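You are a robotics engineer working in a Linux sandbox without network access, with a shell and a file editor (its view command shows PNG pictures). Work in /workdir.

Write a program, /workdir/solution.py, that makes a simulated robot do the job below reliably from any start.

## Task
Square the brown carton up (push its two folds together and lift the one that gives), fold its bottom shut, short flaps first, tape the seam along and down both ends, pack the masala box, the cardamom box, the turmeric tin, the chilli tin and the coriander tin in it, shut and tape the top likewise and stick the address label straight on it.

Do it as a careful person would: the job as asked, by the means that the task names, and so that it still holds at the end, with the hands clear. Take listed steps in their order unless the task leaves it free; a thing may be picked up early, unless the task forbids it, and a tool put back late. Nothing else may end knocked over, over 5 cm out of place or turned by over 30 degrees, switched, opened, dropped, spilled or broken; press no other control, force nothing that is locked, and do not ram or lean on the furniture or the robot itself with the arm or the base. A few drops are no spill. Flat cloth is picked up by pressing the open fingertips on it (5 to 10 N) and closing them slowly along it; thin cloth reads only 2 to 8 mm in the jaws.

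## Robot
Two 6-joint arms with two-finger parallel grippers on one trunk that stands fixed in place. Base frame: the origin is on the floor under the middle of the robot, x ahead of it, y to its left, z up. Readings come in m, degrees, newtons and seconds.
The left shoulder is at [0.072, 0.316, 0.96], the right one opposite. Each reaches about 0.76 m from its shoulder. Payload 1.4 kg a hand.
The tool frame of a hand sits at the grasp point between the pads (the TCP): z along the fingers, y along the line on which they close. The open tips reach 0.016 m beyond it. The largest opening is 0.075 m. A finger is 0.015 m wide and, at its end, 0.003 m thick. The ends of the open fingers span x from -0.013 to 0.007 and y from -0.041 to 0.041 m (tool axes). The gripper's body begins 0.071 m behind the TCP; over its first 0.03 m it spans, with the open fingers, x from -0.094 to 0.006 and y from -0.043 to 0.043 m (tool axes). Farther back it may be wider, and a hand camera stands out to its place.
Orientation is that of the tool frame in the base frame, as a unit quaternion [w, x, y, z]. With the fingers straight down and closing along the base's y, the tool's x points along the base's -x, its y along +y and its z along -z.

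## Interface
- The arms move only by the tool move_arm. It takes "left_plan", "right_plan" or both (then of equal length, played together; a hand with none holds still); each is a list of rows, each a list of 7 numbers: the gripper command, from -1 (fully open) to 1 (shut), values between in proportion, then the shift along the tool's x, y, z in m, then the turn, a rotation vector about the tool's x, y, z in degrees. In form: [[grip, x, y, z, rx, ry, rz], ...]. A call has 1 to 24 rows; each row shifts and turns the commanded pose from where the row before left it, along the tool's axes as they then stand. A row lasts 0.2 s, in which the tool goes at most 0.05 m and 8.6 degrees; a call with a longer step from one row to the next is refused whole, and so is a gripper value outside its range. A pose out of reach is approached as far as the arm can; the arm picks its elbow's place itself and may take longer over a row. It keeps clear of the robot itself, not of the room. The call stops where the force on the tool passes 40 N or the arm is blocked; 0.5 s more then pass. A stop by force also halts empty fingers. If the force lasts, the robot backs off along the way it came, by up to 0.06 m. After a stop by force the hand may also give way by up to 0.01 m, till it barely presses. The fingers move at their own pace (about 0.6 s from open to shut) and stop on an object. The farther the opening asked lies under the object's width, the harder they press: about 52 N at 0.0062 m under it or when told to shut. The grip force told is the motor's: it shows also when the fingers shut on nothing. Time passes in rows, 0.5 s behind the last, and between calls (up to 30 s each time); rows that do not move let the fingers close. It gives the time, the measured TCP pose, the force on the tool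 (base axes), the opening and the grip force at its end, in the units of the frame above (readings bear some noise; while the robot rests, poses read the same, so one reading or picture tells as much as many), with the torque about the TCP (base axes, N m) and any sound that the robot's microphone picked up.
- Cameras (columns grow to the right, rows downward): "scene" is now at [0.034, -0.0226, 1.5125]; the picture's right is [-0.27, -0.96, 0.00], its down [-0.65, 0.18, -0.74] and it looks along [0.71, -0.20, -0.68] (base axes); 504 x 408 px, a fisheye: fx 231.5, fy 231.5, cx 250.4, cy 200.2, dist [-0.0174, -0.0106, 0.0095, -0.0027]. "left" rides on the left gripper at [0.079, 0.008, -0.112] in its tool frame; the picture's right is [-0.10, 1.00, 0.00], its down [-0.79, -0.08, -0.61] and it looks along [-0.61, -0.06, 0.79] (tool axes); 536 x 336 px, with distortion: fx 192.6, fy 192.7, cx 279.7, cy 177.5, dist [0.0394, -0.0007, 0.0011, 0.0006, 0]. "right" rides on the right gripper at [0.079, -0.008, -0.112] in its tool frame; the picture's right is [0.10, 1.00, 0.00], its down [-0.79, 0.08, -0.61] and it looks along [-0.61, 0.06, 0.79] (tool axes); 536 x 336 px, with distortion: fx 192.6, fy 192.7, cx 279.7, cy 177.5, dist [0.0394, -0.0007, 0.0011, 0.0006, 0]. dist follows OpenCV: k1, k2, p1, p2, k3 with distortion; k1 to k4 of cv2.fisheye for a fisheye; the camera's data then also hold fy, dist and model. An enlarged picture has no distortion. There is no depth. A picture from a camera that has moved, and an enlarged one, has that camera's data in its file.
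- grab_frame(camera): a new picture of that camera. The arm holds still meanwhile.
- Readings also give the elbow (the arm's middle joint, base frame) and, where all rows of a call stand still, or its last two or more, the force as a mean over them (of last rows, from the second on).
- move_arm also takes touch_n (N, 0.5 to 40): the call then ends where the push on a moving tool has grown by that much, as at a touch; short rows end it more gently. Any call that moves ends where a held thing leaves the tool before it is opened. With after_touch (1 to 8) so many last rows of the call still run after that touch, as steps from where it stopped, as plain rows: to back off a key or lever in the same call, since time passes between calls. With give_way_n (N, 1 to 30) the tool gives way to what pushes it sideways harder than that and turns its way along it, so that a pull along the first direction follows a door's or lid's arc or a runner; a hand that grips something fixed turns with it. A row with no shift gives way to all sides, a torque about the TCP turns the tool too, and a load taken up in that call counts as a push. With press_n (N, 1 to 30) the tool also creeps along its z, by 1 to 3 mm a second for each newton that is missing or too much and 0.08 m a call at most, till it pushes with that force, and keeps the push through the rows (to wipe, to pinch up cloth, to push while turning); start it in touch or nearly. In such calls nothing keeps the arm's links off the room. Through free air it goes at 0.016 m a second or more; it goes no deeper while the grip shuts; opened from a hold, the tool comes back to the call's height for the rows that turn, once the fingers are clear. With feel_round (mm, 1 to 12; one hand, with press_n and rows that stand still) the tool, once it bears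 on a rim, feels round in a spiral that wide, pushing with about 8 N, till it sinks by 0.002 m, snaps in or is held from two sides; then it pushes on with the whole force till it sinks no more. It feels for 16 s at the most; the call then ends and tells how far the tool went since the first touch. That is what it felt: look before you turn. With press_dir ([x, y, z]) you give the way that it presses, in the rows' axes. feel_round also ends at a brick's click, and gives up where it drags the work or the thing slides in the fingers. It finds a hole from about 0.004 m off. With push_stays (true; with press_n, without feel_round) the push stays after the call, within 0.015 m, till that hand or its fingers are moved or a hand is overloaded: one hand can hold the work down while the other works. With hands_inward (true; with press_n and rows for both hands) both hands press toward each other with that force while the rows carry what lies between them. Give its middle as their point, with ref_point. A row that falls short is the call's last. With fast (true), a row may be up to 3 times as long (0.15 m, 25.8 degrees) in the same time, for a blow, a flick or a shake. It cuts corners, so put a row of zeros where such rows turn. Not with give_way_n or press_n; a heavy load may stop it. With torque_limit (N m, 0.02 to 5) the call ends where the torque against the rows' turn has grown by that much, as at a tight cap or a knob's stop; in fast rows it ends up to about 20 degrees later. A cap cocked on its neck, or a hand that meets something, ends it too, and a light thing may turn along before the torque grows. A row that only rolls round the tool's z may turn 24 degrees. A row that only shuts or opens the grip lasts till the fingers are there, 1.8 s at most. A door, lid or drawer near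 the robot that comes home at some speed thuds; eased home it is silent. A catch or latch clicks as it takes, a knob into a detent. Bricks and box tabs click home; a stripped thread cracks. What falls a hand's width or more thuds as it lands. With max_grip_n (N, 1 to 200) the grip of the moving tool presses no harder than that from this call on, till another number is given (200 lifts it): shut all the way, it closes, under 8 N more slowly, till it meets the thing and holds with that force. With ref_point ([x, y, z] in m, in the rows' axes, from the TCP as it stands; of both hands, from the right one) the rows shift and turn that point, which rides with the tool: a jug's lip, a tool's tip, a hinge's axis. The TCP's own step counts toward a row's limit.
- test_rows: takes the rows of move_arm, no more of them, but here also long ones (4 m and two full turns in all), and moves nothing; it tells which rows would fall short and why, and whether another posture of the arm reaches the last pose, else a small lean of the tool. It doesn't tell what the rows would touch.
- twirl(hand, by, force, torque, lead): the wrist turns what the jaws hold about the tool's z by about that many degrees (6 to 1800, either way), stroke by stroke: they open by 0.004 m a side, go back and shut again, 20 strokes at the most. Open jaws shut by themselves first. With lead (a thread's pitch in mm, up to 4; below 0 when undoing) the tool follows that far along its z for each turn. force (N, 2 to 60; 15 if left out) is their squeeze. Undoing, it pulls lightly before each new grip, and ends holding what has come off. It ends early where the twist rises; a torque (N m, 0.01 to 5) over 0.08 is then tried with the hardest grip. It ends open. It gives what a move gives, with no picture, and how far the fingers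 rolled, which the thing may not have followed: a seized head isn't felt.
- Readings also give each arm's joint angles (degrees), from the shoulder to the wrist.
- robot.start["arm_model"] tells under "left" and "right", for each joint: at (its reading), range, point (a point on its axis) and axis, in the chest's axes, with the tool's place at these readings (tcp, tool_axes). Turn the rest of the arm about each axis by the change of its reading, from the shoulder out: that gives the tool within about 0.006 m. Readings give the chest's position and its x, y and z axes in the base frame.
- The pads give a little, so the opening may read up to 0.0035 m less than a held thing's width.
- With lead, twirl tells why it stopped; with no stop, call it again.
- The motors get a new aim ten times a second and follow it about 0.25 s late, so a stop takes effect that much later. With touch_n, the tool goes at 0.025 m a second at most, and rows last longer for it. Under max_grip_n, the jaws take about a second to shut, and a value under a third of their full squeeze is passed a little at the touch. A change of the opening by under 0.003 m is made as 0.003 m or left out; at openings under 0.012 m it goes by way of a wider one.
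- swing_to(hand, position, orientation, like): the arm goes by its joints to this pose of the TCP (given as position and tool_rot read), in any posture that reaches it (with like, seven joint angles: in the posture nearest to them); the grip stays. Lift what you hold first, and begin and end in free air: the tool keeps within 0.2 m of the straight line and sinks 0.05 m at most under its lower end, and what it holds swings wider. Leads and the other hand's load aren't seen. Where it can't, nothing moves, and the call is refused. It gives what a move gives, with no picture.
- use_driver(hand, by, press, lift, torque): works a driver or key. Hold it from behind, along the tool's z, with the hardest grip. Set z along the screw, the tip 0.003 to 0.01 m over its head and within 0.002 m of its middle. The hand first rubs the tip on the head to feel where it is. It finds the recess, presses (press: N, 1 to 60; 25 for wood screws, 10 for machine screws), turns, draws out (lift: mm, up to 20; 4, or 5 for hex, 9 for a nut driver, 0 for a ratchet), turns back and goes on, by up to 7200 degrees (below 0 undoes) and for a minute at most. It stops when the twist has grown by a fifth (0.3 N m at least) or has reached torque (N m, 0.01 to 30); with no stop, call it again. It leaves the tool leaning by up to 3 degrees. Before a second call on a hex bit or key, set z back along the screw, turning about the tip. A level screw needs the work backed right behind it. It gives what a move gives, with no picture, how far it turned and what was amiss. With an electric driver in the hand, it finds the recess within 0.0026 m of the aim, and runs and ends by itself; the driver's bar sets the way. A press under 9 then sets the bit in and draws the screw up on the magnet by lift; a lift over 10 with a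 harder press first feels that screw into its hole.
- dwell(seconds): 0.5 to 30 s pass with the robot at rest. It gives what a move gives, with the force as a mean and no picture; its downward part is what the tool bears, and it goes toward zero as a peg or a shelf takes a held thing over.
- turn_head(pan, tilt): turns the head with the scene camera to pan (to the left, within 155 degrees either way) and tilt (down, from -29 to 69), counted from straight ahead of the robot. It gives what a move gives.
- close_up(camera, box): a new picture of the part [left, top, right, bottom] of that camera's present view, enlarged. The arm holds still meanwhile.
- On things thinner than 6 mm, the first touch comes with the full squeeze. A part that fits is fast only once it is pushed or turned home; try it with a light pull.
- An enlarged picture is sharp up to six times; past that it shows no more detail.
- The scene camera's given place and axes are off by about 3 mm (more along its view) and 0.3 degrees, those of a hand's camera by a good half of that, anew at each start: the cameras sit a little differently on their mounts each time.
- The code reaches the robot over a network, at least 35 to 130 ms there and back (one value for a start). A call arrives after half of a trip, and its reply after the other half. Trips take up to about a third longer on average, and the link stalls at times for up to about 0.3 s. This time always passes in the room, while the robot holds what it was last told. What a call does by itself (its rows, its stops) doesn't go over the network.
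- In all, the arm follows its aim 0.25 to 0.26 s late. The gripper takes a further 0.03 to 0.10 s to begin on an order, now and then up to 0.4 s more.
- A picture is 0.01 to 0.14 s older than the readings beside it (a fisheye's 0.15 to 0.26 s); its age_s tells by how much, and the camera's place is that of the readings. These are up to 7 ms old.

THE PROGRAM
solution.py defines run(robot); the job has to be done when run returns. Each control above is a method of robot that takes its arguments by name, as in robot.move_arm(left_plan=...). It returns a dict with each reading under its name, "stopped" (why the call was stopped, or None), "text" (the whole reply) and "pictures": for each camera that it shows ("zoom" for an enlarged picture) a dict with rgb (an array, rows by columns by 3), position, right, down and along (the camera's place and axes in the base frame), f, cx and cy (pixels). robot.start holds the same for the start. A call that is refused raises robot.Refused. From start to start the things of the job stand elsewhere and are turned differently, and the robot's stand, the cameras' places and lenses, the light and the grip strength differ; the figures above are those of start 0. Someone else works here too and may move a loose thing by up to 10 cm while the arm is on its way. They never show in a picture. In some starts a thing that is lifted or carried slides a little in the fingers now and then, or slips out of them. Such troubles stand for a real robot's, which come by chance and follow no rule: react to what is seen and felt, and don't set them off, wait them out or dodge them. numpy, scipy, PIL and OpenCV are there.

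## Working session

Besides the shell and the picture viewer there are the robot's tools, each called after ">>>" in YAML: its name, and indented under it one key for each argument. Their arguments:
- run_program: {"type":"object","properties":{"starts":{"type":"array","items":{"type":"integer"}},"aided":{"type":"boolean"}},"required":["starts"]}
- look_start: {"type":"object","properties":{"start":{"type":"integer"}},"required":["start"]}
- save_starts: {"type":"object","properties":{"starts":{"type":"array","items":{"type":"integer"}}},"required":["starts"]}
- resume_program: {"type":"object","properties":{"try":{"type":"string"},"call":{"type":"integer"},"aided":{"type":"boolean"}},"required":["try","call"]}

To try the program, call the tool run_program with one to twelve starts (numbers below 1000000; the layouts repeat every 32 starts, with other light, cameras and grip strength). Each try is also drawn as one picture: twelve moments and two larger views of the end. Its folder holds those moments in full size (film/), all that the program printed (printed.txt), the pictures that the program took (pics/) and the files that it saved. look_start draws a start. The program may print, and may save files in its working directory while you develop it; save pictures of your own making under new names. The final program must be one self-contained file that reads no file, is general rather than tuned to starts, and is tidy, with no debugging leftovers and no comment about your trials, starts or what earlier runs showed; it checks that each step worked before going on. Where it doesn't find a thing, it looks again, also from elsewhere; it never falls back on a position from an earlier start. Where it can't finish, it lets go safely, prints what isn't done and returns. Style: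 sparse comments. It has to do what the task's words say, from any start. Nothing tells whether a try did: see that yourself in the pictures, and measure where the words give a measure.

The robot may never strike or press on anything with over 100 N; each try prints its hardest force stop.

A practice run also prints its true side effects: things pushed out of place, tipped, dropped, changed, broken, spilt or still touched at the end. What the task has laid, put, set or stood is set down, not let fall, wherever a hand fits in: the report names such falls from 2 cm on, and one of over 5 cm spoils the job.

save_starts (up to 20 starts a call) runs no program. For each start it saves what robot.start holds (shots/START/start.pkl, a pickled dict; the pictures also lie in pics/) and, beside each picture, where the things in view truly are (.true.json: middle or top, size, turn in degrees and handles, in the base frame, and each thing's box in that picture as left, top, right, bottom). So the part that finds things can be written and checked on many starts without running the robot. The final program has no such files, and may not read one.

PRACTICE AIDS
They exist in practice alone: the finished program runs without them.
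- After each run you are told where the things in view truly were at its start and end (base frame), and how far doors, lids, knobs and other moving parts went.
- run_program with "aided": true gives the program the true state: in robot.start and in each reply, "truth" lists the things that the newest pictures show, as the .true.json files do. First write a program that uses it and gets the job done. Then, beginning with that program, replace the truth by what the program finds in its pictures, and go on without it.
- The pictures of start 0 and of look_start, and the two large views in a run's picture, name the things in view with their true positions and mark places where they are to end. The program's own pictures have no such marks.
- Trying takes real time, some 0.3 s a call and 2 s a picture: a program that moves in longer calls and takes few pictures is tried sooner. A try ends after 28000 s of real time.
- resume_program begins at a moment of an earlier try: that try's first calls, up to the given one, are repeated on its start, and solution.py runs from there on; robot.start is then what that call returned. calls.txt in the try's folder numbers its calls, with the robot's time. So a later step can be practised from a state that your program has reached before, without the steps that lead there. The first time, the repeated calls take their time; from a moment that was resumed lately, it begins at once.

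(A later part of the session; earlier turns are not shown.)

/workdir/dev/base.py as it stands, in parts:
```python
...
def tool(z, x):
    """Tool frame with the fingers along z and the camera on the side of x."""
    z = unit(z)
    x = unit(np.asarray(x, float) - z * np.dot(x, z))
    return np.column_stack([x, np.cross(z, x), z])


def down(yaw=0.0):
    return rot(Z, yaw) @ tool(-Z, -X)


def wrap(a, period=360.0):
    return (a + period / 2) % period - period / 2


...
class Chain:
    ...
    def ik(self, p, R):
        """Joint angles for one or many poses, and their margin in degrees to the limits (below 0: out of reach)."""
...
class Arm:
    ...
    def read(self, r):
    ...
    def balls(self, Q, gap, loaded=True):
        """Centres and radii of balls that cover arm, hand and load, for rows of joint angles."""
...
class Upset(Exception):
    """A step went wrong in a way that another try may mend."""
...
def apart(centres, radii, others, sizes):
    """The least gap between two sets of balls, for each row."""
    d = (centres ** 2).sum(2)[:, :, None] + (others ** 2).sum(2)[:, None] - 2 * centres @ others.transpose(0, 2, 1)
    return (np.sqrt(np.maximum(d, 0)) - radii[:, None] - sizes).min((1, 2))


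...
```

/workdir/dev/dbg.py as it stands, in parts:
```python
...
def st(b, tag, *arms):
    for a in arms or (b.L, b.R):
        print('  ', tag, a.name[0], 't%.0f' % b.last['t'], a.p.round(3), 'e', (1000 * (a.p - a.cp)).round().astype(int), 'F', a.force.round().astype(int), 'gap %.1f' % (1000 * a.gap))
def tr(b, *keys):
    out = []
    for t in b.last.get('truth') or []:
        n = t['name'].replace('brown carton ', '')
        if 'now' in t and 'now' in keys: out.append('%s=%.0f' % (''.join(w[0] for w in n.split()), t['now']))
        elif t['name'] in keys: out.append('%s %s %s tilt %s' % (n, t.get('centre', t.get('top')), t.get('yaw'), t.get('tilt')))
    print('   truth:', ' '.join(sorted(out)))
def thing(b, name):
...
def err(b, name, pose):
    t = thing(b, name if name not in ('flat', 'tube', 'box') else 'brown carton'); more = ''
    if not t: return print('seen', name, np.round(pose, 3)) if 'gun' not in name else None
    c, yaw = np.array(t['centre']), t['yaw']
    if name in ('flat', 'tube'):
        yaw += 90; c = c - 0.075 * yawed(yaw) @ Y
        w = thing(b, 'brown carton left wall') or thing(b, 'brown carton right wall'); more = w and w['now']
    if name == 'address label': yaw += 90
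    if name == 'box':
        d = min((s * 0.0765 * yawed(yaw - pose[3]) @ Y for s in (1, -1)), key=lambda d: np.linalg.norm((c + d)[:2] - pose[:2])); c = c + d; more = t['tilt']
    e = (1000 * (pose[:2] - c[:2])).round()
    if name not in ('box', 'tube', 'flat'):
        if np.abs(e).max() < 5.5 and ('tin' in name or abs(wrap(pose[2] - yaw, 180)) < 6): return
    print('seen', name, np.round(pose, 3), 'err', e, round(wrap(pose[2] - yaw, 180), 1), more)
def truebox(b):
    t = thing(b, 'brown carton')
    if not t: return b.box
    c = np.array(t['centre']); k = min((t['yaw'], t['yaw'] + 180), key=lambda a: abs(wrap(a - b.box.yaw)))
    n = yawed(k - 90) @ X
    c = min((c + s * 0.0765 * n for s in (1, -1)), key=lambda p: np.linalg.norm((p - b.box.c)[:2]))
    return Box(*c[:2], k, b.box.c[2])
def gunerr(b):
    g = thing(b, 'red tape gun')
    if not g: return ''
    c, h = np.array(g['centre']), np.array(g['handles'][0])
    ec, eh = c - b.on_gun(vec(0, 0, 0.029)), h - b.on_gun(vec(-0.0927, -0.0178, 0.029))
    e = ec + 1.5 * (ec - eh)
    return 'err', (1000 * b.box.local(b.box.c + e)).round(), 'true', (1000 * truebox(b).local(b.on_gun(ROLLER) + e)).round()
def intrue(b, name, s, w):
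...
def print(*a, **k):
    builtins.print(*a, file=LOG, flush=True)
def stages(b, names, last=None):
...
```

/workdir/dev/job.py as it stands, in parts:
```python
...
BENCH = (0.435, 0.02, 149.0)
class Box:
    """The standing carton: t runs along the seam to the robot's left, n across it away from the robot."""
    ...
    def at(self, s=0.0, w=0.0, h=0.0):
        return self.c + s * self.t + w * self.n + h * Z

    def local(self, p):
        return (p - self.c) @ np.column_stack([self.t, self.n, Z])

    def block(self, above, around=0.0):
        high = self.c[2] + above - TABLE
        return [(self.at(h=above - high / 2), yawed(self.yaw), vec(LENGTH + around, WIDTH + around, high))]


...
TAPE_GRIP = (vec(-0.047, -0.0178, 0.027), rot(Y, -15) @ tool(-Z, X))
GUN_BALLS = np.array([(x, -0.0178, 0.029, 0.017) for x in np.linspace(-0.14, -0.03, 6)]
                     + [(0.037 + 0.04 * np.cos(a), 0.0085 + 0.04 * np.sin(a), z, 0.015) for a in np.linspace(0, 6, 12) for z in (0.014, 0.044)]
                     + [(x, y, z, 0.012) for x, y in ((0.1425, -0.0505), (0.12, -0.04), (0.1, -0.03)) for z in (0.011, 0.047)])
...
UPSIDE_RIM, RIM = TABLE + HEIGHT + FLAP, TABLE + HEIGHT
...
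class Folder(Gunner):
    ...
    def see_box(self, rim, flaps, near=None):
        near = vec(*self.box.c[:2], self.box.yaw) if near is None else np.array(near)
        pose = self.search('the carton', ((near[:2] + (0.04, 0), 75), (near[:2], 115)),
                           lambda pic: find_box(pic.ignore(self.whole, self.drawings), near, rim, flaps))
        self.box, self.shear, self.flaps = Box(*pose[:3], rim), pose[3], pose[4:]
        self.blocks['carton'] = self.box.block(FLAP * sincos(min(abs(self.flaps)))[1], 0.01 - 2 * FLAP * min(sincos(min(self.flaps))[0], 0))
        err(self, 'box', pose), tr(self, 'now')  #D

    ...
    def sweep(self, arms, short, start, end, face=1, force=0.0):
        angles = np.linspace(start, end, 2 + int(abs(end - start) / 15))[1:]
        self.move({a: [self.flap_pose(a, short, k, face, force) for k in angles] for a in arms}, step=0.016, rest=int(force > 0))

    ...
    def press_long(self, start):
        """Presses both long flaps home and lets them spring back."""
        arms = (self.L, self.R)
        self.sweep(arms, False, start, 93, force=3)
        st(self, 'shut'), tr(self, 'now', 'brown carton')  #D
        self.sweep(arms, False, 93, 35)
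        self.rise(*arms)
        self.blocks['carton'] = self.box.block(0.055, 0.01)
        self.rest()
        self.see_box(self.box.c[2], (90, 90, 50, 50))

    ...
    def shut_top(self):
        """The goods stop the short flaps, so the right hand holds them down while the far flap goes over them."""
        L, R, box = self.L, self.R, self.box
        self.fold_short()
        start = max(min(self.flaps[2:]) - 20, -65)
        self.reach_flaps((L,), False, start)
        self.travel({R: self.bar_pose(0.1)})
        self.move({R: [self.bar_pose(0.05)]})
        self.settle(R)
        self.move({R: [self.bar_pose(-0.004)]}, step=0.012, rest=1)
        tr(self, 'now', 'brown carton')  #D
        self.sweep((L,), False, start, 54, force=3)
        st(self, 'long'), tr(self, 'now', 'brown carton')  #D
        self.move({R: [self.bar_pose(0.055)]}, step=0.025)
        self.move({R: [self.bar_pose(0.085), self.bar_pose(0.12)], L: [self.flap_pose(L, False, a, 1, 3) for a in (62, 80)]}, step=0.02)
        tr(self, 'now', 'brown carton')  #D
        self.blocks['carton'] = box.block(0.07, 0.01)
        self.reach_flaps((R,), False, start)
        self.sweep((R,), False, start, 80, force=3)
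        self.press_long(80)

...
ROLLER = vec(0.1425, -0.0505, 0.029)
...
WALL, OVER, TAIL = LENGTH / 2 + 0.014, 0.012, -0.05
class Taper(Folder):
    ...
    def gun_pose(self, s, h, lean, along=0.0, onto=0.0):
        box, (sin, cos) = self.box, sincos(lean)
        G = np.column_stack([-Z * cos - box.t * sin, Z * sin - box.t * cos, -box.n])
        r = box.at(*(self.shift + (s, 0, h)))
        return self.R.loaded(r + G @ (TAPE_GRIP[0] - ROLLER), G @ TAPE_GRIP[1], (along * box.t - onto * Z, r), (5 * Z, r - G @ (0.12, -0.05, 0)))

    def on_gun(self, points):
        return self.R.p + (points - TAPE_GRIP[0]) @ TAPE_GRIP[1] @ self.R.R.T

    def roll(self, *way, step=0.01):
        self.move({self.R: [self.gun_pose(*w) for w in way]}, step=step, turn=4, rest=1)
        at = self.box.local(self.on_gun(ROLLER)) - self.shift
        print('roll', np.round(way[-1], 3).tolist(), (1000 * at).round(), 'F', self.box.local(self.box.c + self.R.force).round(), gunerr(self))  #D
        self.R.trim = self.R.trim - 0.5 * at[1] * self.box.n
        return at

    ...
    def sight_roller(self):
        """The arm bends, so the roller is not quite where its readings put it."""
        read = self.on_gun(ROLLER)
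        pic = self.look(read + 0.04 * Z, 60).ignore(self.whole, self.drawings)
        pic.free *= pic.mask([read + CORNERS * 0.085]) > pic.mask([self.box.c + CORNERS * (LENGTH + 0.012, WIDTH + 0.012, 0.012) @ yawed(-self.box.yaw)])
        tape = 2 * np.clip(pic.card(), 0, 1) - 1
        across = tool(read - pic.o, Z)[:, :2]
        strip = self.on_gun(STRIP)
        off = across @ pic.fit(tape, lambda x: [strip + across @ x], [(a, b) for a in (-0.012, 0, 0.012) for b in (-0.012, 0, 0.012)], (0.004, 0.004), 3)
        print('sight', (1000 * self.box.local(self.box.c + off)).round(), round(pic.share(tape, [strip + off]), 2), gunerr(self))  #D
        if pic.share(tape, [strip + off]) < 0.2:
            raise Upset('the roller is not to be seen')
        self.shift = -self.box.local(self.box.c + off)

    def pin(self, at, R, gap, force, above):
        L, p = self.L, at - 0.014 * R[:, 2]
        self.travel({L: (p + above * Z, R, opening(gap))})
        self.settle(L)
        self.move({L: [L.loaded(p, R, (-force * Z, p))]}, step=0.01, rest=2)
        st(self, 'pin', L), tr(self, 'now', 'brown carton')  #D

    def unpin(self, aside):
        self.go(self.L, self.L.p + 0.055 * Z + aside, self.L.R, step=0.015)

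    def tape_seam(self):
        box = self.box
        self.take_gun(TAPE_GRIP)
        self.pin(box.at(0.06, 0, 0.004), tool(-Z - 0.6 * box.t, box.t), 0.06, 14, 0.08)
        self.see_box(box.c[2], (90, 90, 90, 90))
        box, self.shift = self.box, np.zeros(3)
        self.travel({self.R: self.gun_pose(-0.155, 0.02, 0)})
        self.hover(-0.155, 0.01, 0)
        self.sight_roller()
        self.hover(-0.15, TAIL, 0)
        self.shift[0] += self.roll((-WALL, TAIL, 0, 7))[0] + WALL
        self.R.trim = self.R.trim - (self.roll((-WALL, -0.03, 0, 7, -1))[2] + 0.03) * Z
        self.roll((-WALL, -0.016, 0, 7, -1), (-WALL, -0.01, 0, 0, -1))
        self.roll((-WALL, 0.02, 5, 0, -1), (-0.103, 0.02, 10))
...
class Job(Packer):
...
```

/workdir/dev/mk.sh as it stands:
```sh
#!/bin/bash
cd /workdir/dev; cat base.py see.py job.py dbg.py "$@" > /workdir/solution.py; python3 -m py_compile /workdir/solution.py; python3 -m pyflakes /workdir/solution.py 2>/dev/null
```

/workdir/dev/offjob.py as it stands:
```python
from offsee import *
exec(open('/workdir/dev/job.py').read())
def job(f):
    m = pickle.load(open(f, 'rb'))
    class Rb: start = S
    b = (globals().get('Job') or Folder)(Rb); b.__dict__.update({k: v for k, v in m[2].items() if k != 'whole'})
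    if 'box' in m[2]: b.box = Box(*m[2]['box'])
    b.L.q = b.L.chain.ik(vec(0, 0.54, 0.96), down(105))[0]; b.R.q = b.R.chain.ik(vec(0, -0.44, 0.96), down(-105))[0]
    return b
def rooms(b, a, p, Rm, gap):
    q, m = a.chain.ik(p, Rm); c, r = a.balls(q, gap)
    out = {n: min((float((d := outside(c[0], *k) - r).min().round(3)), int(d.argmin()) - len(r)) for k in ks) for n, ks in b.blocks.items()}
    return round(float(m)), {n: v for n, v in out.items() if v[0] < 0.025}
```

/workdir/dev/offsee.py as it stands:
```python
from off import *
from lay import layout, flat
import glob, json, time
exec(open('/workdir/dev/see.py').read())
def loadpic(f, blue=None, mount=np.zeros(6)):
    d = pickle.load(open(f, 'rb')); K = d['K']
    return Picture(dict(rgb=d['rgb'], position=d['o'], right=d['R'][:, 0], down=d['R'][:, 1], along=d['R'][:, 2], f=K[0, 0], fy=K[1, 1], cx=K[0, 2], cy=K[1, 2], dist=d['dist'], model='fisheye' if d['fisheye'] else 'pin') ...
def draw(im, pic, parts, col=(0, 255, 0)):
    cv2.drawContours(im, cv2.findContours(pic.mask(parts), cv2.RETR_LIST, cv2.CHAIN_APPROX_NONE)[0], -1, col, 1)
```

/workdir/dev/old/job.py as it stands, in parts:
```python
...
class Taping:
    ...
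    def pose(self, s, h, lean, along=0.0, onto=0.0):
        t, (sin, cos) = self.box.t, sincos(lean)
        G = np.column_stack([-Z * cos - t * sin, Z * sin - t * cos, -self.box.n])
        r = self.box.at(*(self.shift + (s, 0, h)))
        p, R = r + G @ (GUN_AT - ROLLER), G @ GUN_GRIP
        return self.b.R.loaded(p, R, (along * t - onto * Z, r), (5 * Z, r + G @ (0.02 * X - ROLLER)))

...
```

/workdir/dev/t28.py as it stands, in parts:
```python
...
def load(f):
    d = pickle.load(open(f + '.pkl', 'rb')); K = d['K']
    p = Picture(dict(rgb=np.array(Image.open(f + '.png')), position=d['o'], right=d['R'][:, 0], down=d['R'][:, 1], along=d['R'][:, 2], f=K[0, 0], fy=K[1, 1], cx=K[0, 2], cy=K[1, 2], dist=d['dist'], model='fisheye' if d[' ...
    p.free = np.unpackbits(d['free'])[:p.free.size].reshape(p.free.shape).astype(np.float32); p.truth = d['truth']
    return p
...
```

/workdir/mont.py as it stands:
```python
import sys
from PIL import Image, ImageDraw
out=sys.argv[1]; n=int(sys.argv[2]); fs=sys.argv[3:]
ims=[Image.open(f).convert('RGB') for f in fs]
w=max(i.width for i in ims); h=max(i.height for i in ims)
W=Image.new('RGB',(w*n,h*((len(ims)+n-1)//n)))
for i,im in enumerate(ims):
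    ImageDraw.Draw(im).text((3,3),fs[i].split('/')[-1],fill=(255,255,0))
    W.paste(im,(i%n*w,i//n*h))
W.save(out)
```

```bash
/workdir/lg 077
```

```text
#### /workdir/runs/077_start56
resumed after true_tube 0.0006
 truth: bbf=-1 bc [0.481, 0.087, 0.866] 149.0 tilt 90 bw=93 fbf=-1 lbf=117 lw=87 rbf=120 rtf=0 rw=87
short [([ 0.059, -0.014, -0.022]), ([-0.059, -0.015, -0.026])]
 truth: bbf=-1 bc [0.481, 0.087, 0.866] 149.0 tilt 90 bw=93 fbf=-1 lbf=60 lw=87 rbf=62 rtf=0 rw=87
 nip r t398 [ 0.536 -0.033 0.894] e [ 6 3 10] F [-2 0 16] gap 8.9
 truth: bbf=3 bc [0.471, 0.086, 0.87] 154.0 tilt 90 btf=-1 bw=92 fbf=-1 ftf=2 lbf=172 ltf=0 lw=88
 truth: bbf=1 bc [0.477, 0.086, 0.866] 154.0 tilt 90 bw=92 fbf=-1 lbf=97 ltf=0 lw=88 rbf=61 rw=88
 [t=410.0] STOP stopped in row 5 (right hand): the held thing left the tool
 nip r t412 [0.353 0.067 0.899] e [-1 0 0] F [2 2 8] gap 8.9
 truth: bbf=5 bc [0.485, 0.056, 0.873] 144.0 tilt 90 btf=1 bw=93 fbf=-1 ftf=1 rbf=172 rtf=0 rw=87
 truth: bbf=1 bc [0.486, 0.066, 0.866] 143.0 tilt 90 bw=93 fbf=-1 lbf=97 lw=87 rbf=98 rtf=0 rw=87
seen box [ 0.437 0.005 143.025 0. 90. 90. -1.75 2.5 ] err [-3. 0.] 0.0 90
 truth: 
 both l t445 [0.482 0.065 0.98 ] e [-1 -1 3] F [-4 2 1] gap 2.6
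 both r t445 [ 0.392 -0.059 0.976] e [ 1 -3 -1] F [0 1 1] gap 2.6
 truth: bbf=0 bc [0.486, 0.065, 0.867] 143.0 tilt 90 bw=93 fbf=-2 ftf=1 lbf=97 lw=87 rbf=97 rw=87
 bent l t447 [0.477 0.082 0.981] e [ 3 -3 4] F [ 5 -3 5] gap 2.6
 bent r t447 [ 0.398 -0.051 0.977] e [ 2 -6 0] F [0 0 0] gap 2.6
 truth: bbf=0 bc [0.483, 0.078, 0.868] 148.0 tilt 90 bw=92 fbf=-2 ftf=1 lbf=97 lw=88 rbf=96 rw=88
seen box [ 0.441 0.013 148.2 0. 90. 90. -1.75 1.25 ] err [-1. 0.] 0.2 90
 truth: 
 truth: bbf=39 bc [0.484, 0.078, 0.866] 149.0 tilt 90 bw=93 fbf=37 ftf=0 lbf=96 lw=87 rbf=96 rw=87
long [([0. , 0.039, 0.048]), ([ 0.002, -0.04 , 0.046])]
 shut l t485 [0.449 0.041 0.939] e [-1 -7 15] F [1 1 6] gap 0.0
 shut r t485 [ 0.424 -0.008 0.939] e [ 5 10 12] F [0 0 6] gap 0.0
 truth: bbf=82 bc [0.484, 0.078, 0.866] 149.0 tilt 90 bw=93 fbf=81 ftf=0 lbf=96 lw=87 rbf=96 rw=87
seen box [ 0.444 0.014 147.85 0. 90. 90. 40.375 46.25 ] err [-3. 1.] -0.1 90
 truth: 
== shut_bottom @223 t=502 cpu=7
gun hover (([1., 1., 0.]), (-0.5))
 gun r t515 [ 0.337 -0.268 0.766] e [ 1 2 -1] F [1 1 3] gap 21.8
 pin l t531 [0.37 0.06 0.932] e [ 9 -10 17] F [-2 3 28] gap 58.7
 truth: bbf=43 bc [0.473, 0.072, 0.866] 152.0 tilt 90 bw=93 fbf=90 lbf=96 rbf=96 rtf=0 rw=87
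seen box [ 0.437 0.009 150.7 0. 90. 90. 90. 90. ] err [0. 4.] -1.3 90
 truth: bbf=43 bw=93 fbf=90 lbf=96 rbf=96 rtf=0 rw=87
 TIGHT route right [ 0.032 -0.007 -0.007] tape_seam
roll [-0.155, 0.01, 0.0] [-157. 4. 8.] F [-5. 4. -1.] ('err', ([ 3., 3., -2.]), 'true', ([-153., 8., 6.]))
sight [-9. 4. 10.] 0.99 ('err', ([ 0., 5., -2.]), 'true', ([-155., 9., 6.]))
roll [-0.15, -0.05, 0.0] [-149. 3. -50.] F [-6. 4. -4.] ('err', ([-0., 0., -2.]), 'true', ([-139., -0., -62.]))
roll [-0.124, -0.05, 0.0, 7.0] [-123. -1. -51.] F [-13. 3. -4.] ('err', ([-10., 0., 1.]), 'true', ([-122., -3., -60.]))
roll [-0.124, -0.03, 0.0, 7.0, -1.0] [-125. 0. -31.] F [-7. -0. -7.] ('err', ([-10., 1., 0.]), 'true', ([-123., -2., -41.]))
roll [-0.124, -0.01, 0.0, 0.0, -1.0] [-133. 5. -3.] F [ 1. -2. -7.] ('err', ([ 0., 0., -1.]), 'true', ([-121., 3., -14.]))
roll [-0.103, 0.02, 10.0] [-102. 2. 24.] F [-4. 4. -2.] ('err', ([ 0., 0., -1.]), 'true', ([-90., -0., 13.]))
roll [-0.103, 0.012, 12.0, 0.3, 7.0] [-102. -1. 19.] F [-1. -1. 7.] ('err', ([-1., 4., 3.]), 'true', ([-91., 1., 12.]))
roll [-0.05, 0.012, 15.0, 1.0, 7.0] [-45. -2. 13.] F [-4. 4. 3.] ('err', ([0., 3., 3.]), 'true', ([-33., -7., 13.]))
 pin l t563 [0.463 0.075 0.924] e [ 1 -26 28] F [ 1 2 21] gap 39.9
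 truth: bbf=34 bc [0.473, 0.072, 0.866] 152.0 tilt 90 fbf=90 ftf=-1 lbf=96 lw=87 rbf=96 rw=87
roll [0.02, 0.012, 30.0, 1.0, 7.0] [24. -3. 13.] F [-2. 3. 5.] ('err', ([-1., 0., 3.]), 'true', ([36., -2., 12.]))
roll [0.08, 0.012, 50.0, 1.0, 7.0] [86. 0. 13.] F [-1. -0. 3.] ('err', ([-0., 1., 4.]), 'true', ([98., 3., 14.]))
roll [0.094, 0.012, 54.0, 1.0, 7.0] [118. -3. -12.] F [ 1. -0. -2.] ('err', ([ 5., 2., -0.]), 'true', ([134., 2., -15.]))
roll [0.13, -0.006, 54.0] [132. 1. 0.] F [-2. -1. -2.] ('err', ([ 0., 2., -0.]), 'true', ([145., 7., -2.]))
roll [0.124, -0.006, 54.0, -7.0] [ 91. -25. 16.] F [ 1. 1. -6.] ('err', ([ 4., 1., -2.]), 'true', ([108., -21., 13.]))
roll [0.124, -0.05, 54.0, -7.0, 1.0] [ 75. -17. 4.] F [ 7. -5. 7.] ('err', ([ 6., -9., 4.]), 'true', ([ 94., -23., 6.]))
roll [0.124, -0.05, 54.0, -1.5] [78. -6. 2.] F [ 1. -7. 5.] ('err', ([ 6., -18., 7.]), 'true', ([ 96., -22., 7.]))
roll [0.124, -0.05, 49.0, -1.5] [77. 7. 3.] F [ 0. -3. 2.] ('err', ([ 6., -32., 5.]), 'true', ([ 96., -22., 5.]))
roll [0.124, -0.05, 44.0, -1.5] [77. 10. 2.] F [ 2. -2. 3.] ('err', ([ 7., -36., 7.]), 'true', ([ 96., -24., 7.]))
roll [0.124, -0.05, 39.0, -1.5] [81. 19. 3.] F [ 3. -1. 4.] ('err', ([ 7., -40., 5.]), 'true', ([100., -19., 6.]))
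roll [0.124, -0.05, 34.0, -1.5] [85. 25. 7.] F [4. 1. 7.] ('err', ([ 8., -47., 6.]), 'true', ([106., -20., 11.]))
roll [0.124, -0.05, 29.0, -1.5] [116. 12. -22.] F [ 2. 0. -1.] ('err', ([ 9., -46., 1.]), 'true', ([138., -30., -23.]))
roll [0.124, -0.05, 24.0, -1.5] [124. 14. -21.] F [ 4. 3. -2.] ('err', ([ 9., -46., 1.]), 'true', ([146., -27., -22.]))
roll [0.124, -0.05, 19.0, -1.5] [123. 12. -16.] F [ 4. 4. -0.] ('err', ([ 7., -44., -0.]), 'true', ([143., -28., -19.]))
roll [0.124, -0.05, 14.0, -1.5] [121. 9. -14.] F [ 3. 5. -0.] ('err', ([ 7., -45., -0.]), 'true', ([140., -31., -17.]))
roll [0.145, 0.05, 10.0] [142. -15. 67.] F [ 1. -3. -7.] ('err', ([ 6., -46., 4.]), 'true', ([162., -57., 68.]))
 truth: bbf=41 bc [0.472, 0.071, 0.866] 152.0 tilt 90 fbf=89 ftf=-2 lbf=97 lw=92 rbf=99 rw=92
 laid r t611 [ 0.335 -0.269 0.769] e [-1 -1 3] F [0 0 1] gap 21.8
seen box [ 0.447 0.005 152.2 0. 90. 90. 90. 90. ] err [ 3. -1.] 0.2 90
 truth: 
== tape_seam @281 t=621 cpu=11
seen box [ 0.446 0.004 152.025 0. 90. 90. 90. 90. ] err [ 2. -1.] 0.0 90
 truth: 
 clamp l t641 [0.478 0.088 0.87 ] e [16 6 -1] F [ 7 11 -2] gap 54.8
 clamp r t641 [ 0.4 -0.062 0.887] e [ 1 -21 -21] F [ -9 -11 4] gap 0.0
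 truth: bc [0.487, 0.078, 0.866] 156.0 tilt 90
slack -0.004232733051081156
 truth: bc [0.488, 0.077, 0.908] 156.0 tilt 91
 truth: bc [0.382, 0.103, 0.912] 175.0 tilt 94
 truth: bc [0.469, 0.084, 0.87] -102.0 tilt 99
 rolled l t652 [0.481 0.138 0.866] e [ 3 -4 6] F [-5 -1 1] gap 54.8
 rolled r t652 [ 0.428 -0.122 0.859] e [ 2 1 -4] F [ 5 0 -2] gap 0.0
 truth: bbf=40 bc [0.462, 0.085, 0.854] -101.0 tilt 93 btf=1 bw=93 fbf=53 ftf=0 lbf=96 rbf=95 rw=87
 flap r t669 [0.338 0.032 0.984] e [0 0 1] F [ 0 0 -3] gap 5.9
 truth: bc [0.459, 0.087, 0.856] -49.0 tilt 93 btf=1 bw=93 fbf=53 ftf=0 ltf=1 rbf=94 rtf=-8 rw=87
 set r t677 [ 0.534 -0.031 0.911] e [ 5 5 10] F [ 0 0 11] gap 2.6
 truth: bbf=90 bc [0.484, 0.091, 0.793] -34.0 tilt 90 btf=1 bw=93 fbf=90 ftf=0 ltf=1 rbf=92 rtf=4 rw=87
seen box [ 0.437 -0.131 178.525 0. -52.5 10. 31.25 -27.5 ] err [17. 47.] 14.5 163
 truth: ltf=1
== turn_over @309 t=690 cpu=14
 both l t707 [ 0.451 -0.057 0.918] e [12 -2 17] F [-4 2 18] gap 0.0
 both r t707 [ 0.44 -0.204 0.906] e [5 3 5] F [-1 1 3] gap 0.0
 truth: bbf=43 bc [0.484, -0.091, 0.895] -24.0 tilt 180 fbf=52 ftf=4 lbf=93 ltf=1 lw=92 rbf=92 rtf=-1
UPSET shear_back a flap was missed
 [t=709.7] left hand out of reach, approached as far as the arm can: row 1 (row 1: the arm can't take that pose from this posture; short by 0.0 m and 4.0 degrees)
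FAILED true_tube2 left hand out of reach, approached as far as the arm can
 truth: bbf=43 bc [0.485, -0.079, 0.895] -24.0 tilt 180 fbf=52 ftf=4 lbf=93 ltf=1 lw=91 rbf=92 rtf=-1
```

```bash
cd /workdir/runs/077_start56; ls p0*.png; python3 /workdir/mont.py /tmp/a.png 3 p003_*.png p004_*.png p005_*.png p006*.png p007*.png p008*.png
```

```text
p001_see_box.png
p002_see_box.png
p003_see_box.png
p004_see_tools.png
p005_take_gun.png
p006_see_box.png
p007_sight_roller.png
p008_see_box.png
p009_see_box.png
p010_see_box.png
p011_stages.png
```

View /tmp/a.png

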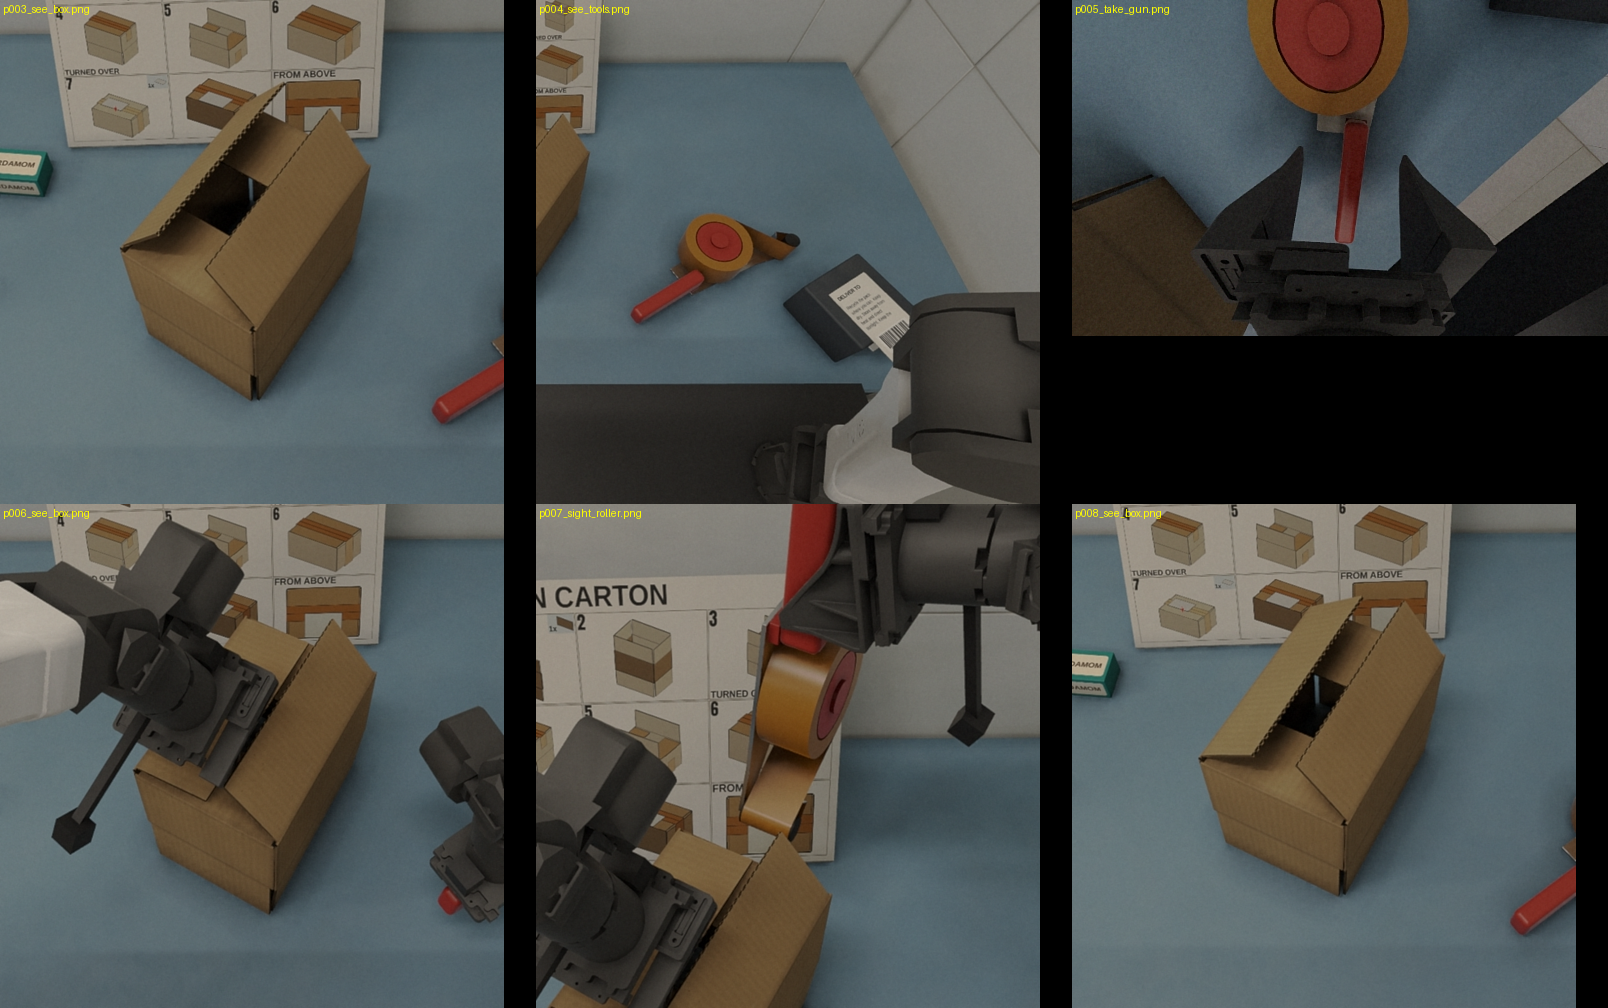

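```bash
cd /workdir/dev; python3 - <<'E'
s = open('job.py').read()
s = s.replace("""        self.sweep(arms, False, start, 93, force=3)
""", """        self.sweep(arms, False, start, 75, force=3)
        self.sweep(arms, False, 75, 93, force=7)
""")
s = s.replace("""        self.sweep((R,), False, start, 80, force=3)
        self.press_long(80)""", """        self.sweep((R,), False, start, 60, force=3)
        self.press_long(60)""")
s = s.replace("""        self.pin(box.at(0.06, 0, 0.004), tool(-Z - 0.6 * box.t, box.t), 0.06, 14, 0.08)
        self.see_box(box.c[2], (90, 90, 90, 90))
""", """        self.hold_shut()
""")
s = s.replace("""    def tape_seam(self):""", """    def hold_shut(self):
        \"\"\"The open left hand presses both long flaps down.\"\"\"
        aside = 0.0
        for _ in range(4):
            self.pin(self.box.at(0.06, aside, 0.006), tool(-Z - 0.6 * self.box.t, self.box.t), 0.075, 12, 0.08)
            self.see_box(self.box.c[2], (90, 90, 59, 59))
            if min(self.flaps) > 70:
                return
            aside += 0.008 * np.sign(self.flaps[3] - self.flaps[2])
            self.unpin(0.03 * Z)
        raise Upset('the long flaps cannot be held down')

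    def tape_seam(self):""")
s = s.replace("""        print('roll', np.round(way[-1], 3).tolist(), (1000 * at).round(), 'F', self.box.local(self.box.c + self.R.force).round(), gunerr(self))  #D""",
"""        print('roll', mm(way[-1][:2]), *way[-1][2:], 'at', mm(at), 'F', mm(self.box.local(self.box.c + self.R.force) / 1000), gunerr(self))  #D""")
s = s.replace("print('sight', (1000 * self.box.local(self.box.c + off)).round(),", "print('sight', mm(self.box.local(self.box.c + off)),")
open('job.py', 'w').write(s)
s = open('dbg.py').read()
s = s.replace("""    return 'err', (1000 * b.box.local(b.box.c + e)).round(), 'true', (1000 * truebox(b).local(b.on_gun(ROLLER) + e)).round()""",
"""    return 'err ' + mm(b.box.local(b.box.c + e)) + ' true ' + mm(truebox(b).local(b.on_gun(ROLLER) + e))
def mm(v): return ','.join('%d' % round(1000 * x) for x in v)""")
s = s.replace("""a.p.round(3), 'e', (1000 * (a.p - a.cp)).round().astype(int), 'F', a.force.round().astype(int), 'gap %.1f' % (1000 * a.gap))""", """mm(a.p), 'e', mm(a.p - a.cp), 'F', mm(a.force / 1000), 'gap %.1f' % (1000 * a.gap))""")
s = s.replace("""        if 'now' in t and 'now' in keys: out.append(""", """        if 'now' in t and 'now' in keys and not (abs(t['now']) < 2.5 or 'wall' in n and abs(t['now'] - 90) < 3.5): out.append(""")
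s = s.replace("""'%s %s %s tilt %s' % (n, t.get('centre', t.get('top')), t.get('yaw'), t.get('tilt'))""", """'%s %s/%.0f/%s' % (n, mm(t.get('centre', t.get('top'))), t.get('yaw'), t.get('tilt'))""")
s = s.replace("""    print('   truth:', ' '.join(sorted(out)))""", """    if out: print('   T:', ' '.join(sorted(out)))""")
s = s.replace("""    print('seen', name, np.round(pose, 3), 'err', e, round(wrap(pose[2] - yaw, 180), 1), more)""", """    print('seen', name, mm(pose[:2]), mm(pose[2:] / 1000), 'err', mm(e / 1000), round(wrap(pose[2] - yaw, 180), 1), more)""")
open('dbg.py', 'w').write(s)
E
cat > e1.py <<'E'
ALL = ['survey', 'square', 'park_gun', 'stand_tube', 'crease_flaps', 'true_tube', 'shut_bottom', 'tape_seam', 'turn_over', 'true_tube2', 'spread_flaps', 'pack', 'shut_top', 'tape_seam2', 'return_gun', 'turn_box', 'peel_label']
def run(robot):
    stages(Job(robot), ALL, LAST)
E
cat > upto <<'E'
#!/bin/bash
cd /workdir/dev; echo "LAST = '$1'" > /tmp/last.py; ./mk.sh e1.py /tmp/last.py
E
chmod +x upto; ./upto tape_seam
```

```text
(no output)
```

>>> resume_program:
  try: "077_start56"
  call: 223
  aided: true

```text
start 56: the program ran to its end; ended at 619 s after 56 calls; force stops 0; side effects: none; picture: runs/078_start56/film.png
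truly, at the start (base frame, m): masala box middle [0.337, 0.451, 0.758], turned 41.0 degrees; brown carton inside top [0.366, 0.141, 0.818], turned -104.0 degrees; cardamom box middle [0.614, 0.327, 0.758], turned -95.0 degrees; turmeric tin middle [0.431, 0.306, 0.76], turned -154.0 degrees; chilli tin middle [0.251, 0.238, 0.76], turned -153.0 degrees; coriander tin middle [0.609, 0.196, 0.76], turned 167.0 degrees; address label middle [0.268, -0.523, 0.815], turned -61.0 degrees; brown carton back bottom flap middle [0.287, 0.006, 0.751], turned to 0.0 degrees (shut 90.0, open 0.0); brown carton back wall middle [0.373, -0.016, 0.751], turned to 178.0 degrees (shut 90.0, open 0.0); brown carton left bottom flap middle [0.336, 0.184, 0.748], turned to 0.0 degrees (shut 90.0, open 0.0); brown carton front bottom flap middle [0.323, 0.151, 0.742], turned to 0.0 degrees (shut 90.0, open 0.0); brown carton back top flap middle [0.459, -0.037, 0.751], turned to 0.0 degrees (shut 90.0, open 0.0); brown carton left wall middle [0.418, 0.164, 0.748], turned to 2.0 degrees (shut 90.0, open 0.0); brown carton front top flap middle [0.496, 0.108, 0.742], turned to 0.0 degrees (shut 90.0, open 0.0); brown carton left top flap middle [0.5, 0.143, 0.748], turned to 0.0 degrees (shut 90.0, open 0.0); red tape gun middle [0.388, -0.331, 0.769], turned 2.0 degrees
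truly, at the end (base frame, m): brown carton middle [0.487, 0.076, 0.866], turned 148.0 degrees; masala box middle [0.337, 0.451, 0.758], turned 41.0 degrees; brown carton inside top [0.446, 0.011, 0.911], turned 148.0 degrees; cardamom box middle [0.614, 0.327, 0.758], turned -95.0 degrees; turmeric tin middle [0.431, 0.374, 0.76], turned -144.0 degrees; chilli tin middle [0.261, 0.505, 0.76], turned -57.0 degrees; coriander tin middle [0.458, 0.474, 0.76], turned -170.0 degrees; address label middle [0.268, -0.523, 0.815], turned -61.0 degrees; label feeder middle [0.291, -0.51, 0.777], turned -61.0 degrees
truly, parts that move: brown carton back bottom flap turns from 90 (shut) to 0 (open) degrees: 0 at the start, -2.4 to 90.5 on the way, 90.4 at the end; brown carton back wall turns from 90 (shut) to 0 (open) degrees: 178 at the start, 91.4 to 178 on the way, 92.6 at the end; brown carton left bottom flap turns from 90 (shut) to 0 (open) degrees: 0 at the start, 0 to 172 on the way, 96.5 at the end; brown carton front bottom flap turns from 90 (shut) to 0 (open) degrees: 0 at the start, -2.1 to 90.5 on the way, 90.5 at the end; brown carton back top flap turns from 90 (shut) to 0 (open) degrees: 0 at the start, -0.8 to 1.5 on the way, 1.5 at the end; brown carton left wall turns from 90 (shut) to 0 (open) degrees: 2 at the start, 2 to 88.6 on the way, 87.4 at the end; brown carton front top flap turns from 90 (shut) to 0 (open) degrees: 0 at the start, -2.6 to 2 on the way, -0.7 at the end; brown carton left top flap turns from 90 (shut) to 0 (open) degrees: 0 at the start, 0 to 0 on the way, 0 at the end
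```

```bash
/workdir/lg 078
```

```text
#### /workdir/runs/078_start56
resumed after shut_bottom 0.0007
gun hover (([1., 0., 0.]), (-0.6))
 gun r t515 337,-269,767 e 1,1,0 F 0,1,3 gap 21.8
 pin l t529 377,61,933 e 12,-5,14 F -4,1,24 gap 74.2
 T: bbf=90 bc 488,79,866/148/90 fbf=90 lbf=96 rbf=96
seen box 443,16 148,0,90,90,83,92 err -4,2 0.2 90
 T: bbf=90 fbf=90 lbf=96 rbf=96
 TIGHT route right [ 0.032 -0.009 -0.009] tape_seam
roll -155,10 0 at -159,6,9 F -5,4,-1 err 2,6,-3 true -152,12,6
sight 4,7,-1 0.99 err 2,6,-3 true -152,12,6
roll -150,-50 0 at -151,4,-52 F -7,5,-3 err 2,6,-3 true -148,3,-54
 [t=540.6] heard: rip
roll -124,-50 0 7 at -113,-4,-49 F -11,3,-2 err -10,3,-1 true -123,-8,-49
 [t=542.0] heard: rip
roll -124,-30 0 7 -1 at -123,1,-28 F -9,0,-8 err -9,4,-2 true -122,-2,-29
 [t=544.4] heard: rip
roll -124,-10 0 0 -1 at -131,6,-7 F 0,-2,-6 err -2,5,-2 true -122,3,-8
roll -103,20 10 at -99,2,21 F -3,4,-2 err 0,5,-1 true -88,-1,20
 [t=548.9] heard: rip
roll -103,12 12 0.3 7 at -94,-5,11 F -2,3,6 err -2,6,3 true -86,-6,14
 [t=551.1] heard: rip
roll -50,12 15 1 7 at -48,-1,12 F -2,3,5 err -3,6,4 true -40,-2,14
 pin l t560 467,86,923 e -8,-21,27 F 2,2,19 gap 40.3
 T: bbf=90 bc 485,75,866/148/90 fbf=90 ftf=-2 lbf=96 rbf=96
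 [t=563.4] heard: rip, rip, rip
roll 20,12 30 1 7 at 30,2,11 F -1,3,4 err 0,5,4 true 41,5,14
 [t=566.8] heard: rip, rip
roll 80,12 50 1 7 at 89,-1,11 F -1,-2,5 err 2,5,4 true 102,2,14
roll 91,12 54 1 7 at 98,-1,12 F -1,0,4 err 0,4,3 true 110,0,14
roll 130,-6 54 at 134,0,0 F 0,0,-2 err 3,5,1 true 148,2,-1
roll 124,-6 54 -7 at 107,-15,9 F 7,3,0 err 6,7,0 true 125,-10,6
 [t=574.5] heard: rip
roll 124,-50 54 -7 1 at 111,-4,-38 F 5,1,-1 err 4,5,-3 true 127,-1,-42
roll 124,-50 54 -1.5 at 116,-1,-41 F -2,-4,-4 err 1,5,-1 true 129,2,-44
roll 124,-50 49 -1.5 at 116,4,-41 F 0,2,-7 err 2,5,-2 true 130,7,-46
roll 124,-50 44 -1.5 at 116,5,-39 F 2,5,-4 err 2,5,-2 true 130,8,-43
roll 124,-50 39 -1.5 at 116,5,-39 F 2,4,-5 err 3,6,-3 true 131,10,-44
roll 124,-50 34 -1.5 at 116,6,-38 F 1,3,-4 err 3,6,-1 true 131,10,-42
roll 124,-50 29 -1.5 at 118,7,-39 F 2,4,-4 err 2,5,-1 true 132,10,-42
roll 124,-50 24 -1.5 at 120,7,-37 F 2,5,-3 err 4,6,-3 true 135,11,-42
 [t=584.4] heard: snap
roll 124,-50 19 -1.5 at 122,7,-36 F 1,5,-3 err 4,8,-2 true 138,13,-40
roll 145,50 10 at 145,3,58 F 1,-1,-7 err 5,6,-3 true 162,8,53
 T: bbf=90 bc 485,74,866/148/90 fbf=90 ftf=-3 lbf=96 rbf=96
 laid r t608 336,-278,774 e -1,-10,8 F 0,1,1 gap 21.8
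seen box 445,13 149,0,90,90,90,90 err -1,2 0.8 90
== tape_seam @279 t=619 cpu=5
```

```bash
cd /workdir/runs/078_start56; ls p0*.png film; python3 /workdir/mont.py /tmp/a.png 3 p003_*.png p004_*.png p005_*.png; python3 -c "
from PIL import Image; im = Image.open('film.png'); print(im.size)"
```

```text
p001_see_tools.png
p002_take_gun.png
p003_see_box.png
p004_sight_roller.png
p005_see_box.png

film:
00_352s.png
01_371s.png
02_391s.png
03_414s.png
04_437s.png
05_462s.png
06_487s.png
07_514s.png
08_542s.png
09_571s.png
10_604s.png
11_619s.png
(1280, 1000)
```

View /workdir/runs/078_start56/film.png

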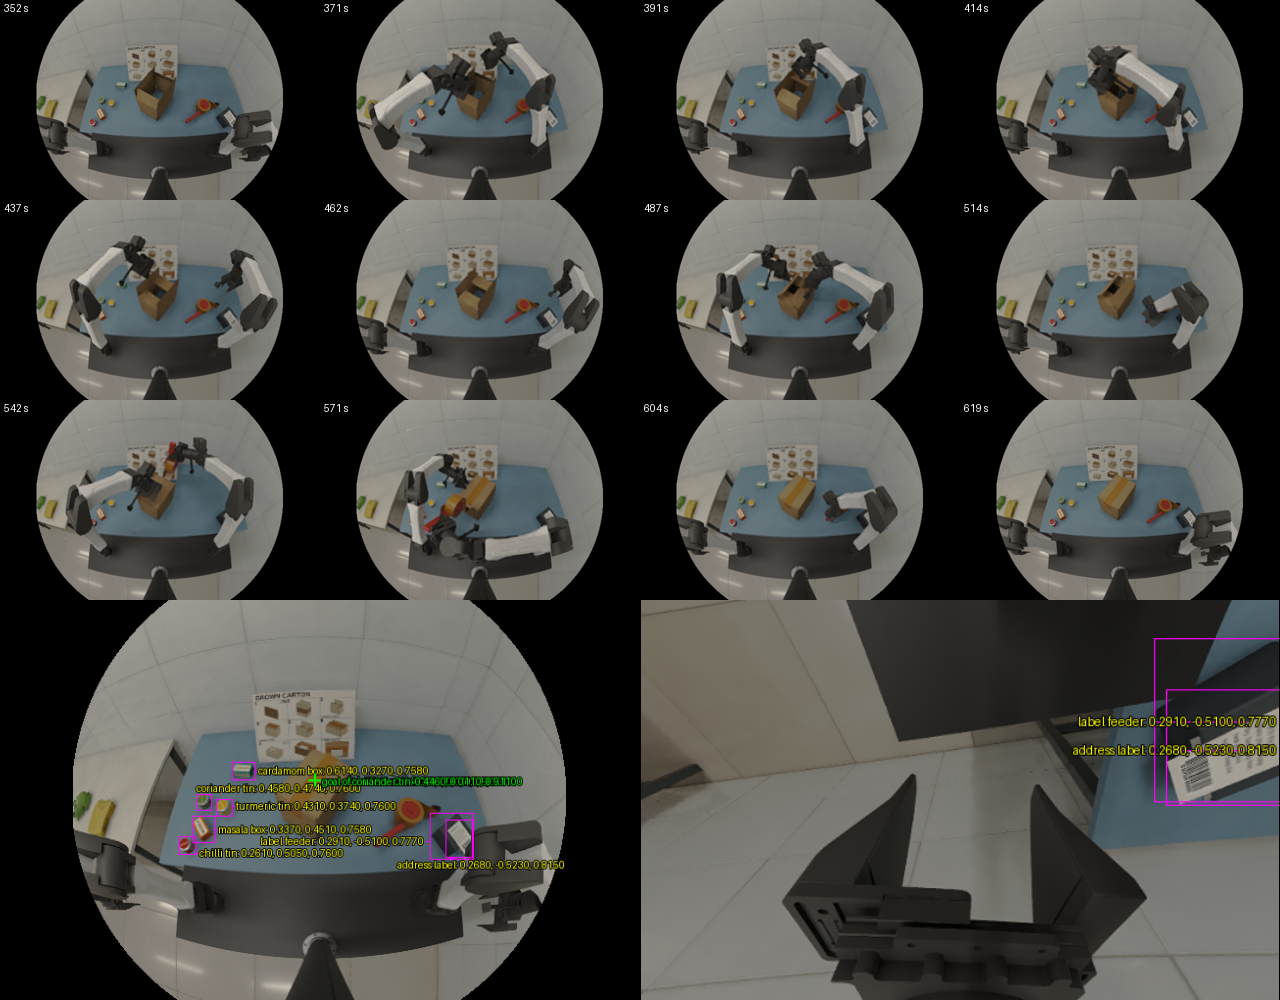

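```bash
cd /workdir/runs/078_start56; python3 /workdir/mont.py /tmp/a.png 2 p004_*.png p005_*.png
```

```text
(no output)
```

View /tmp/a.png

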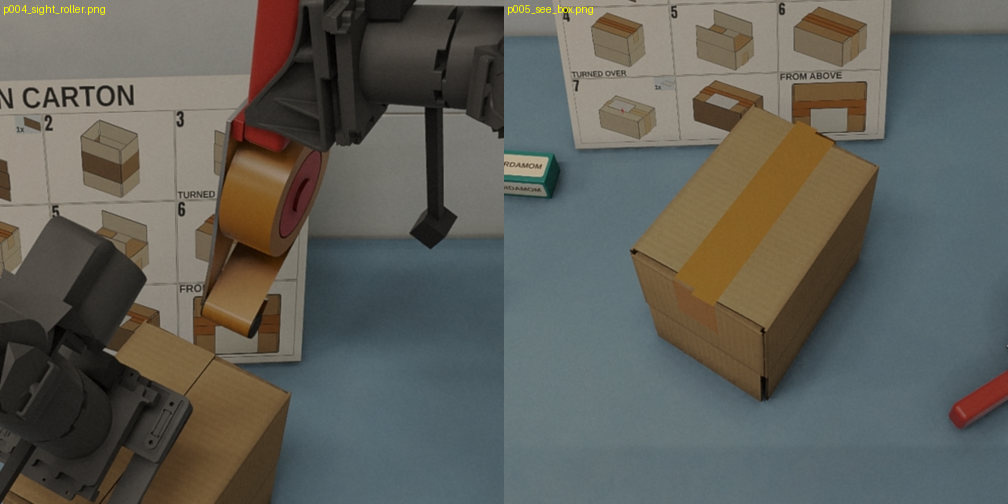

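```bash
cd /workdir/dev; cat > t32.py <<'E'
from offjob import *
import glob
b = job(glob.glob('/workdir/runs/078_start56/mark_279*')[0]); L, R = b.L, b.R
print(b.edge, b.card)
grip = TAPE_GRIP
R.load = np.c_[(GUN_BALLS[:, :3] - grip[0]) @ grip[1], GUN_BALLS[:, 3]]; del b.blocks['gun']; b.shift = np.zeros(3)
for rim in (UPSIDE_RIM, RIM):
    b.box = box = Box(*BENCH, rim); b.blocks['carton'] = box.block(0.005)
    def lq(at, Rm): return L.chain.ik(at - 0.014 * Rm[:, 2], Rm)
    q1, m1 = lq(box.at(0.06, 0, 0.006), tool(-Z - 0.6 * box.t, box.t)); q2, m2 = lq(box.at(0, 0.06, 0.004), tool(-Z - 1.4 * box.n - 0.55 * box.t, -Z))
    print(m1, m2)
    for w, q, g in (((-0.155, 0.02, 0), q1, 0.075), ((-0.15, TAIL, 0), q1, 0.075), ((-0.103, 0.012, 12), q1, 0.075), ((-0.05, 0.012, 15), q1, 0.075), ((-0.05, 0.012, 15), q2, 0.04), ((0.02, 0.012, 30), q2, 0.04), ((0.1, 0.012, 54), q2, 0.04), ((WALL, TAIL, 54), q2, 0.04), ((WALL, TAIL, 14), q2, 0.04), ((0.145, 0.05, 10), q2, 0.04)):
        p, Rm = b.gun_pose(*w)
        c1, r1 = L.balls(q, g); c2, r2 = R.balls(R.chain.ik(p, Rm)[0], 0.022)
        print(w, rooms(b, R, p, Rm, 0.022), round(float(apart(c1, r1, c2, r2)[0]), 3))
E
python3 t32.py
```

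```text
0.1930000000000001 (np.float64(0.6760000000000005), np.float64(-0.15599999999999925), np.float64(0.28400000000000114))
39.02254722184236 23.47867360335013
(-0.155, 0.02, 0) (17, {'card': (-0.002, -46)}) 0.186
(-0.15, -0.05, 0) (26, {'card': (-0.011, -42)}) 0.17
(-0.103, 0.012, 12) (31, {}) 0.092
(-0.05, 0.012, 15) (36, {}) 0.034
(-0.05, 0.012, 15) (36, {}) 0.037
(0.02, 0.012, 30) (43, {}) 0.003
(0.1, 0.012, 54) (46, {'carton': (0.016, -23)}) 0.039
(0.124, -0.05, 54) (46, {'trunk': (0.008, -17), 'carton': (-0.002, -24)}) 0.031
(0.124, -0.05, 14) (47, {'carton': (-0.008, -21)}) 0.004
(0.145, 0.05, 10) (36, {}) 0.039
44.49021415525837 28.255310044918506
(-0.155, 0.02, 0) (26, {'card': (-0.016, -42)}) 0.187
(-0.15, -0.05, 0) (32, {'card': (-0.012, -42)}) 0.17
(-0.103, 0.012, 12) (39, {}) 0.093
(-0.05, 0.012, 15) (43, {}) 0.035
(-0.05, 0.012, 15) (43, {}) 0.037
(0.02, 0.012, 30) (48, {}) 0.003
(0.1, 0.012, 54) (41, {'carton': (0.016, -23)}) 0.039
(0.124, -0.05, 54) (28, {'trunk': (0.008, -17), 'carton': (-0.002, -24)}) 0.038
(0.124, -0.05, 14) (42, {'carton': (-0.008, -21)}) 0.004
(0.145, 0.05, 10) (44, {}) 0.038
```

```bash
cd /workdir; python3 - <<'E'
import json, glob
seen = 0
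for f in sorted(glob.glob('shots/*/pics/*scene*.true.json'))[:40]:
    d = json.load(open(f)); d = d if isinstance(d, list) else d.get('things', d)
    for t in d:
        if 'leaflet' in t['name']: print(f.split('/')[1], t['centre'], t.get('size'), t.get('yaw'), t.get('tilt')); seen += 1
    if seen > 7: break
E
grep -h '^table' runs/07*_start*/log.txt | sort -u | head
```

```text
table 0.193 [-0.7  0.7] [ 0.64  -0.284  0.16 ] [-0.5  1.1 -1.8 -1.9 -4.8  2. ]
table 0.193 [-0.748  0.648] [ 0.676 -0.156  0.284] [-0.7  1.1 -2.7  3.8 -4.2 -0. ]
table 0.281 [-0.596  0.796] [ 0.724 -0.136  0.296] [ 0.4 -0.5 -3.9  0.4 -3.2  1.8]
```

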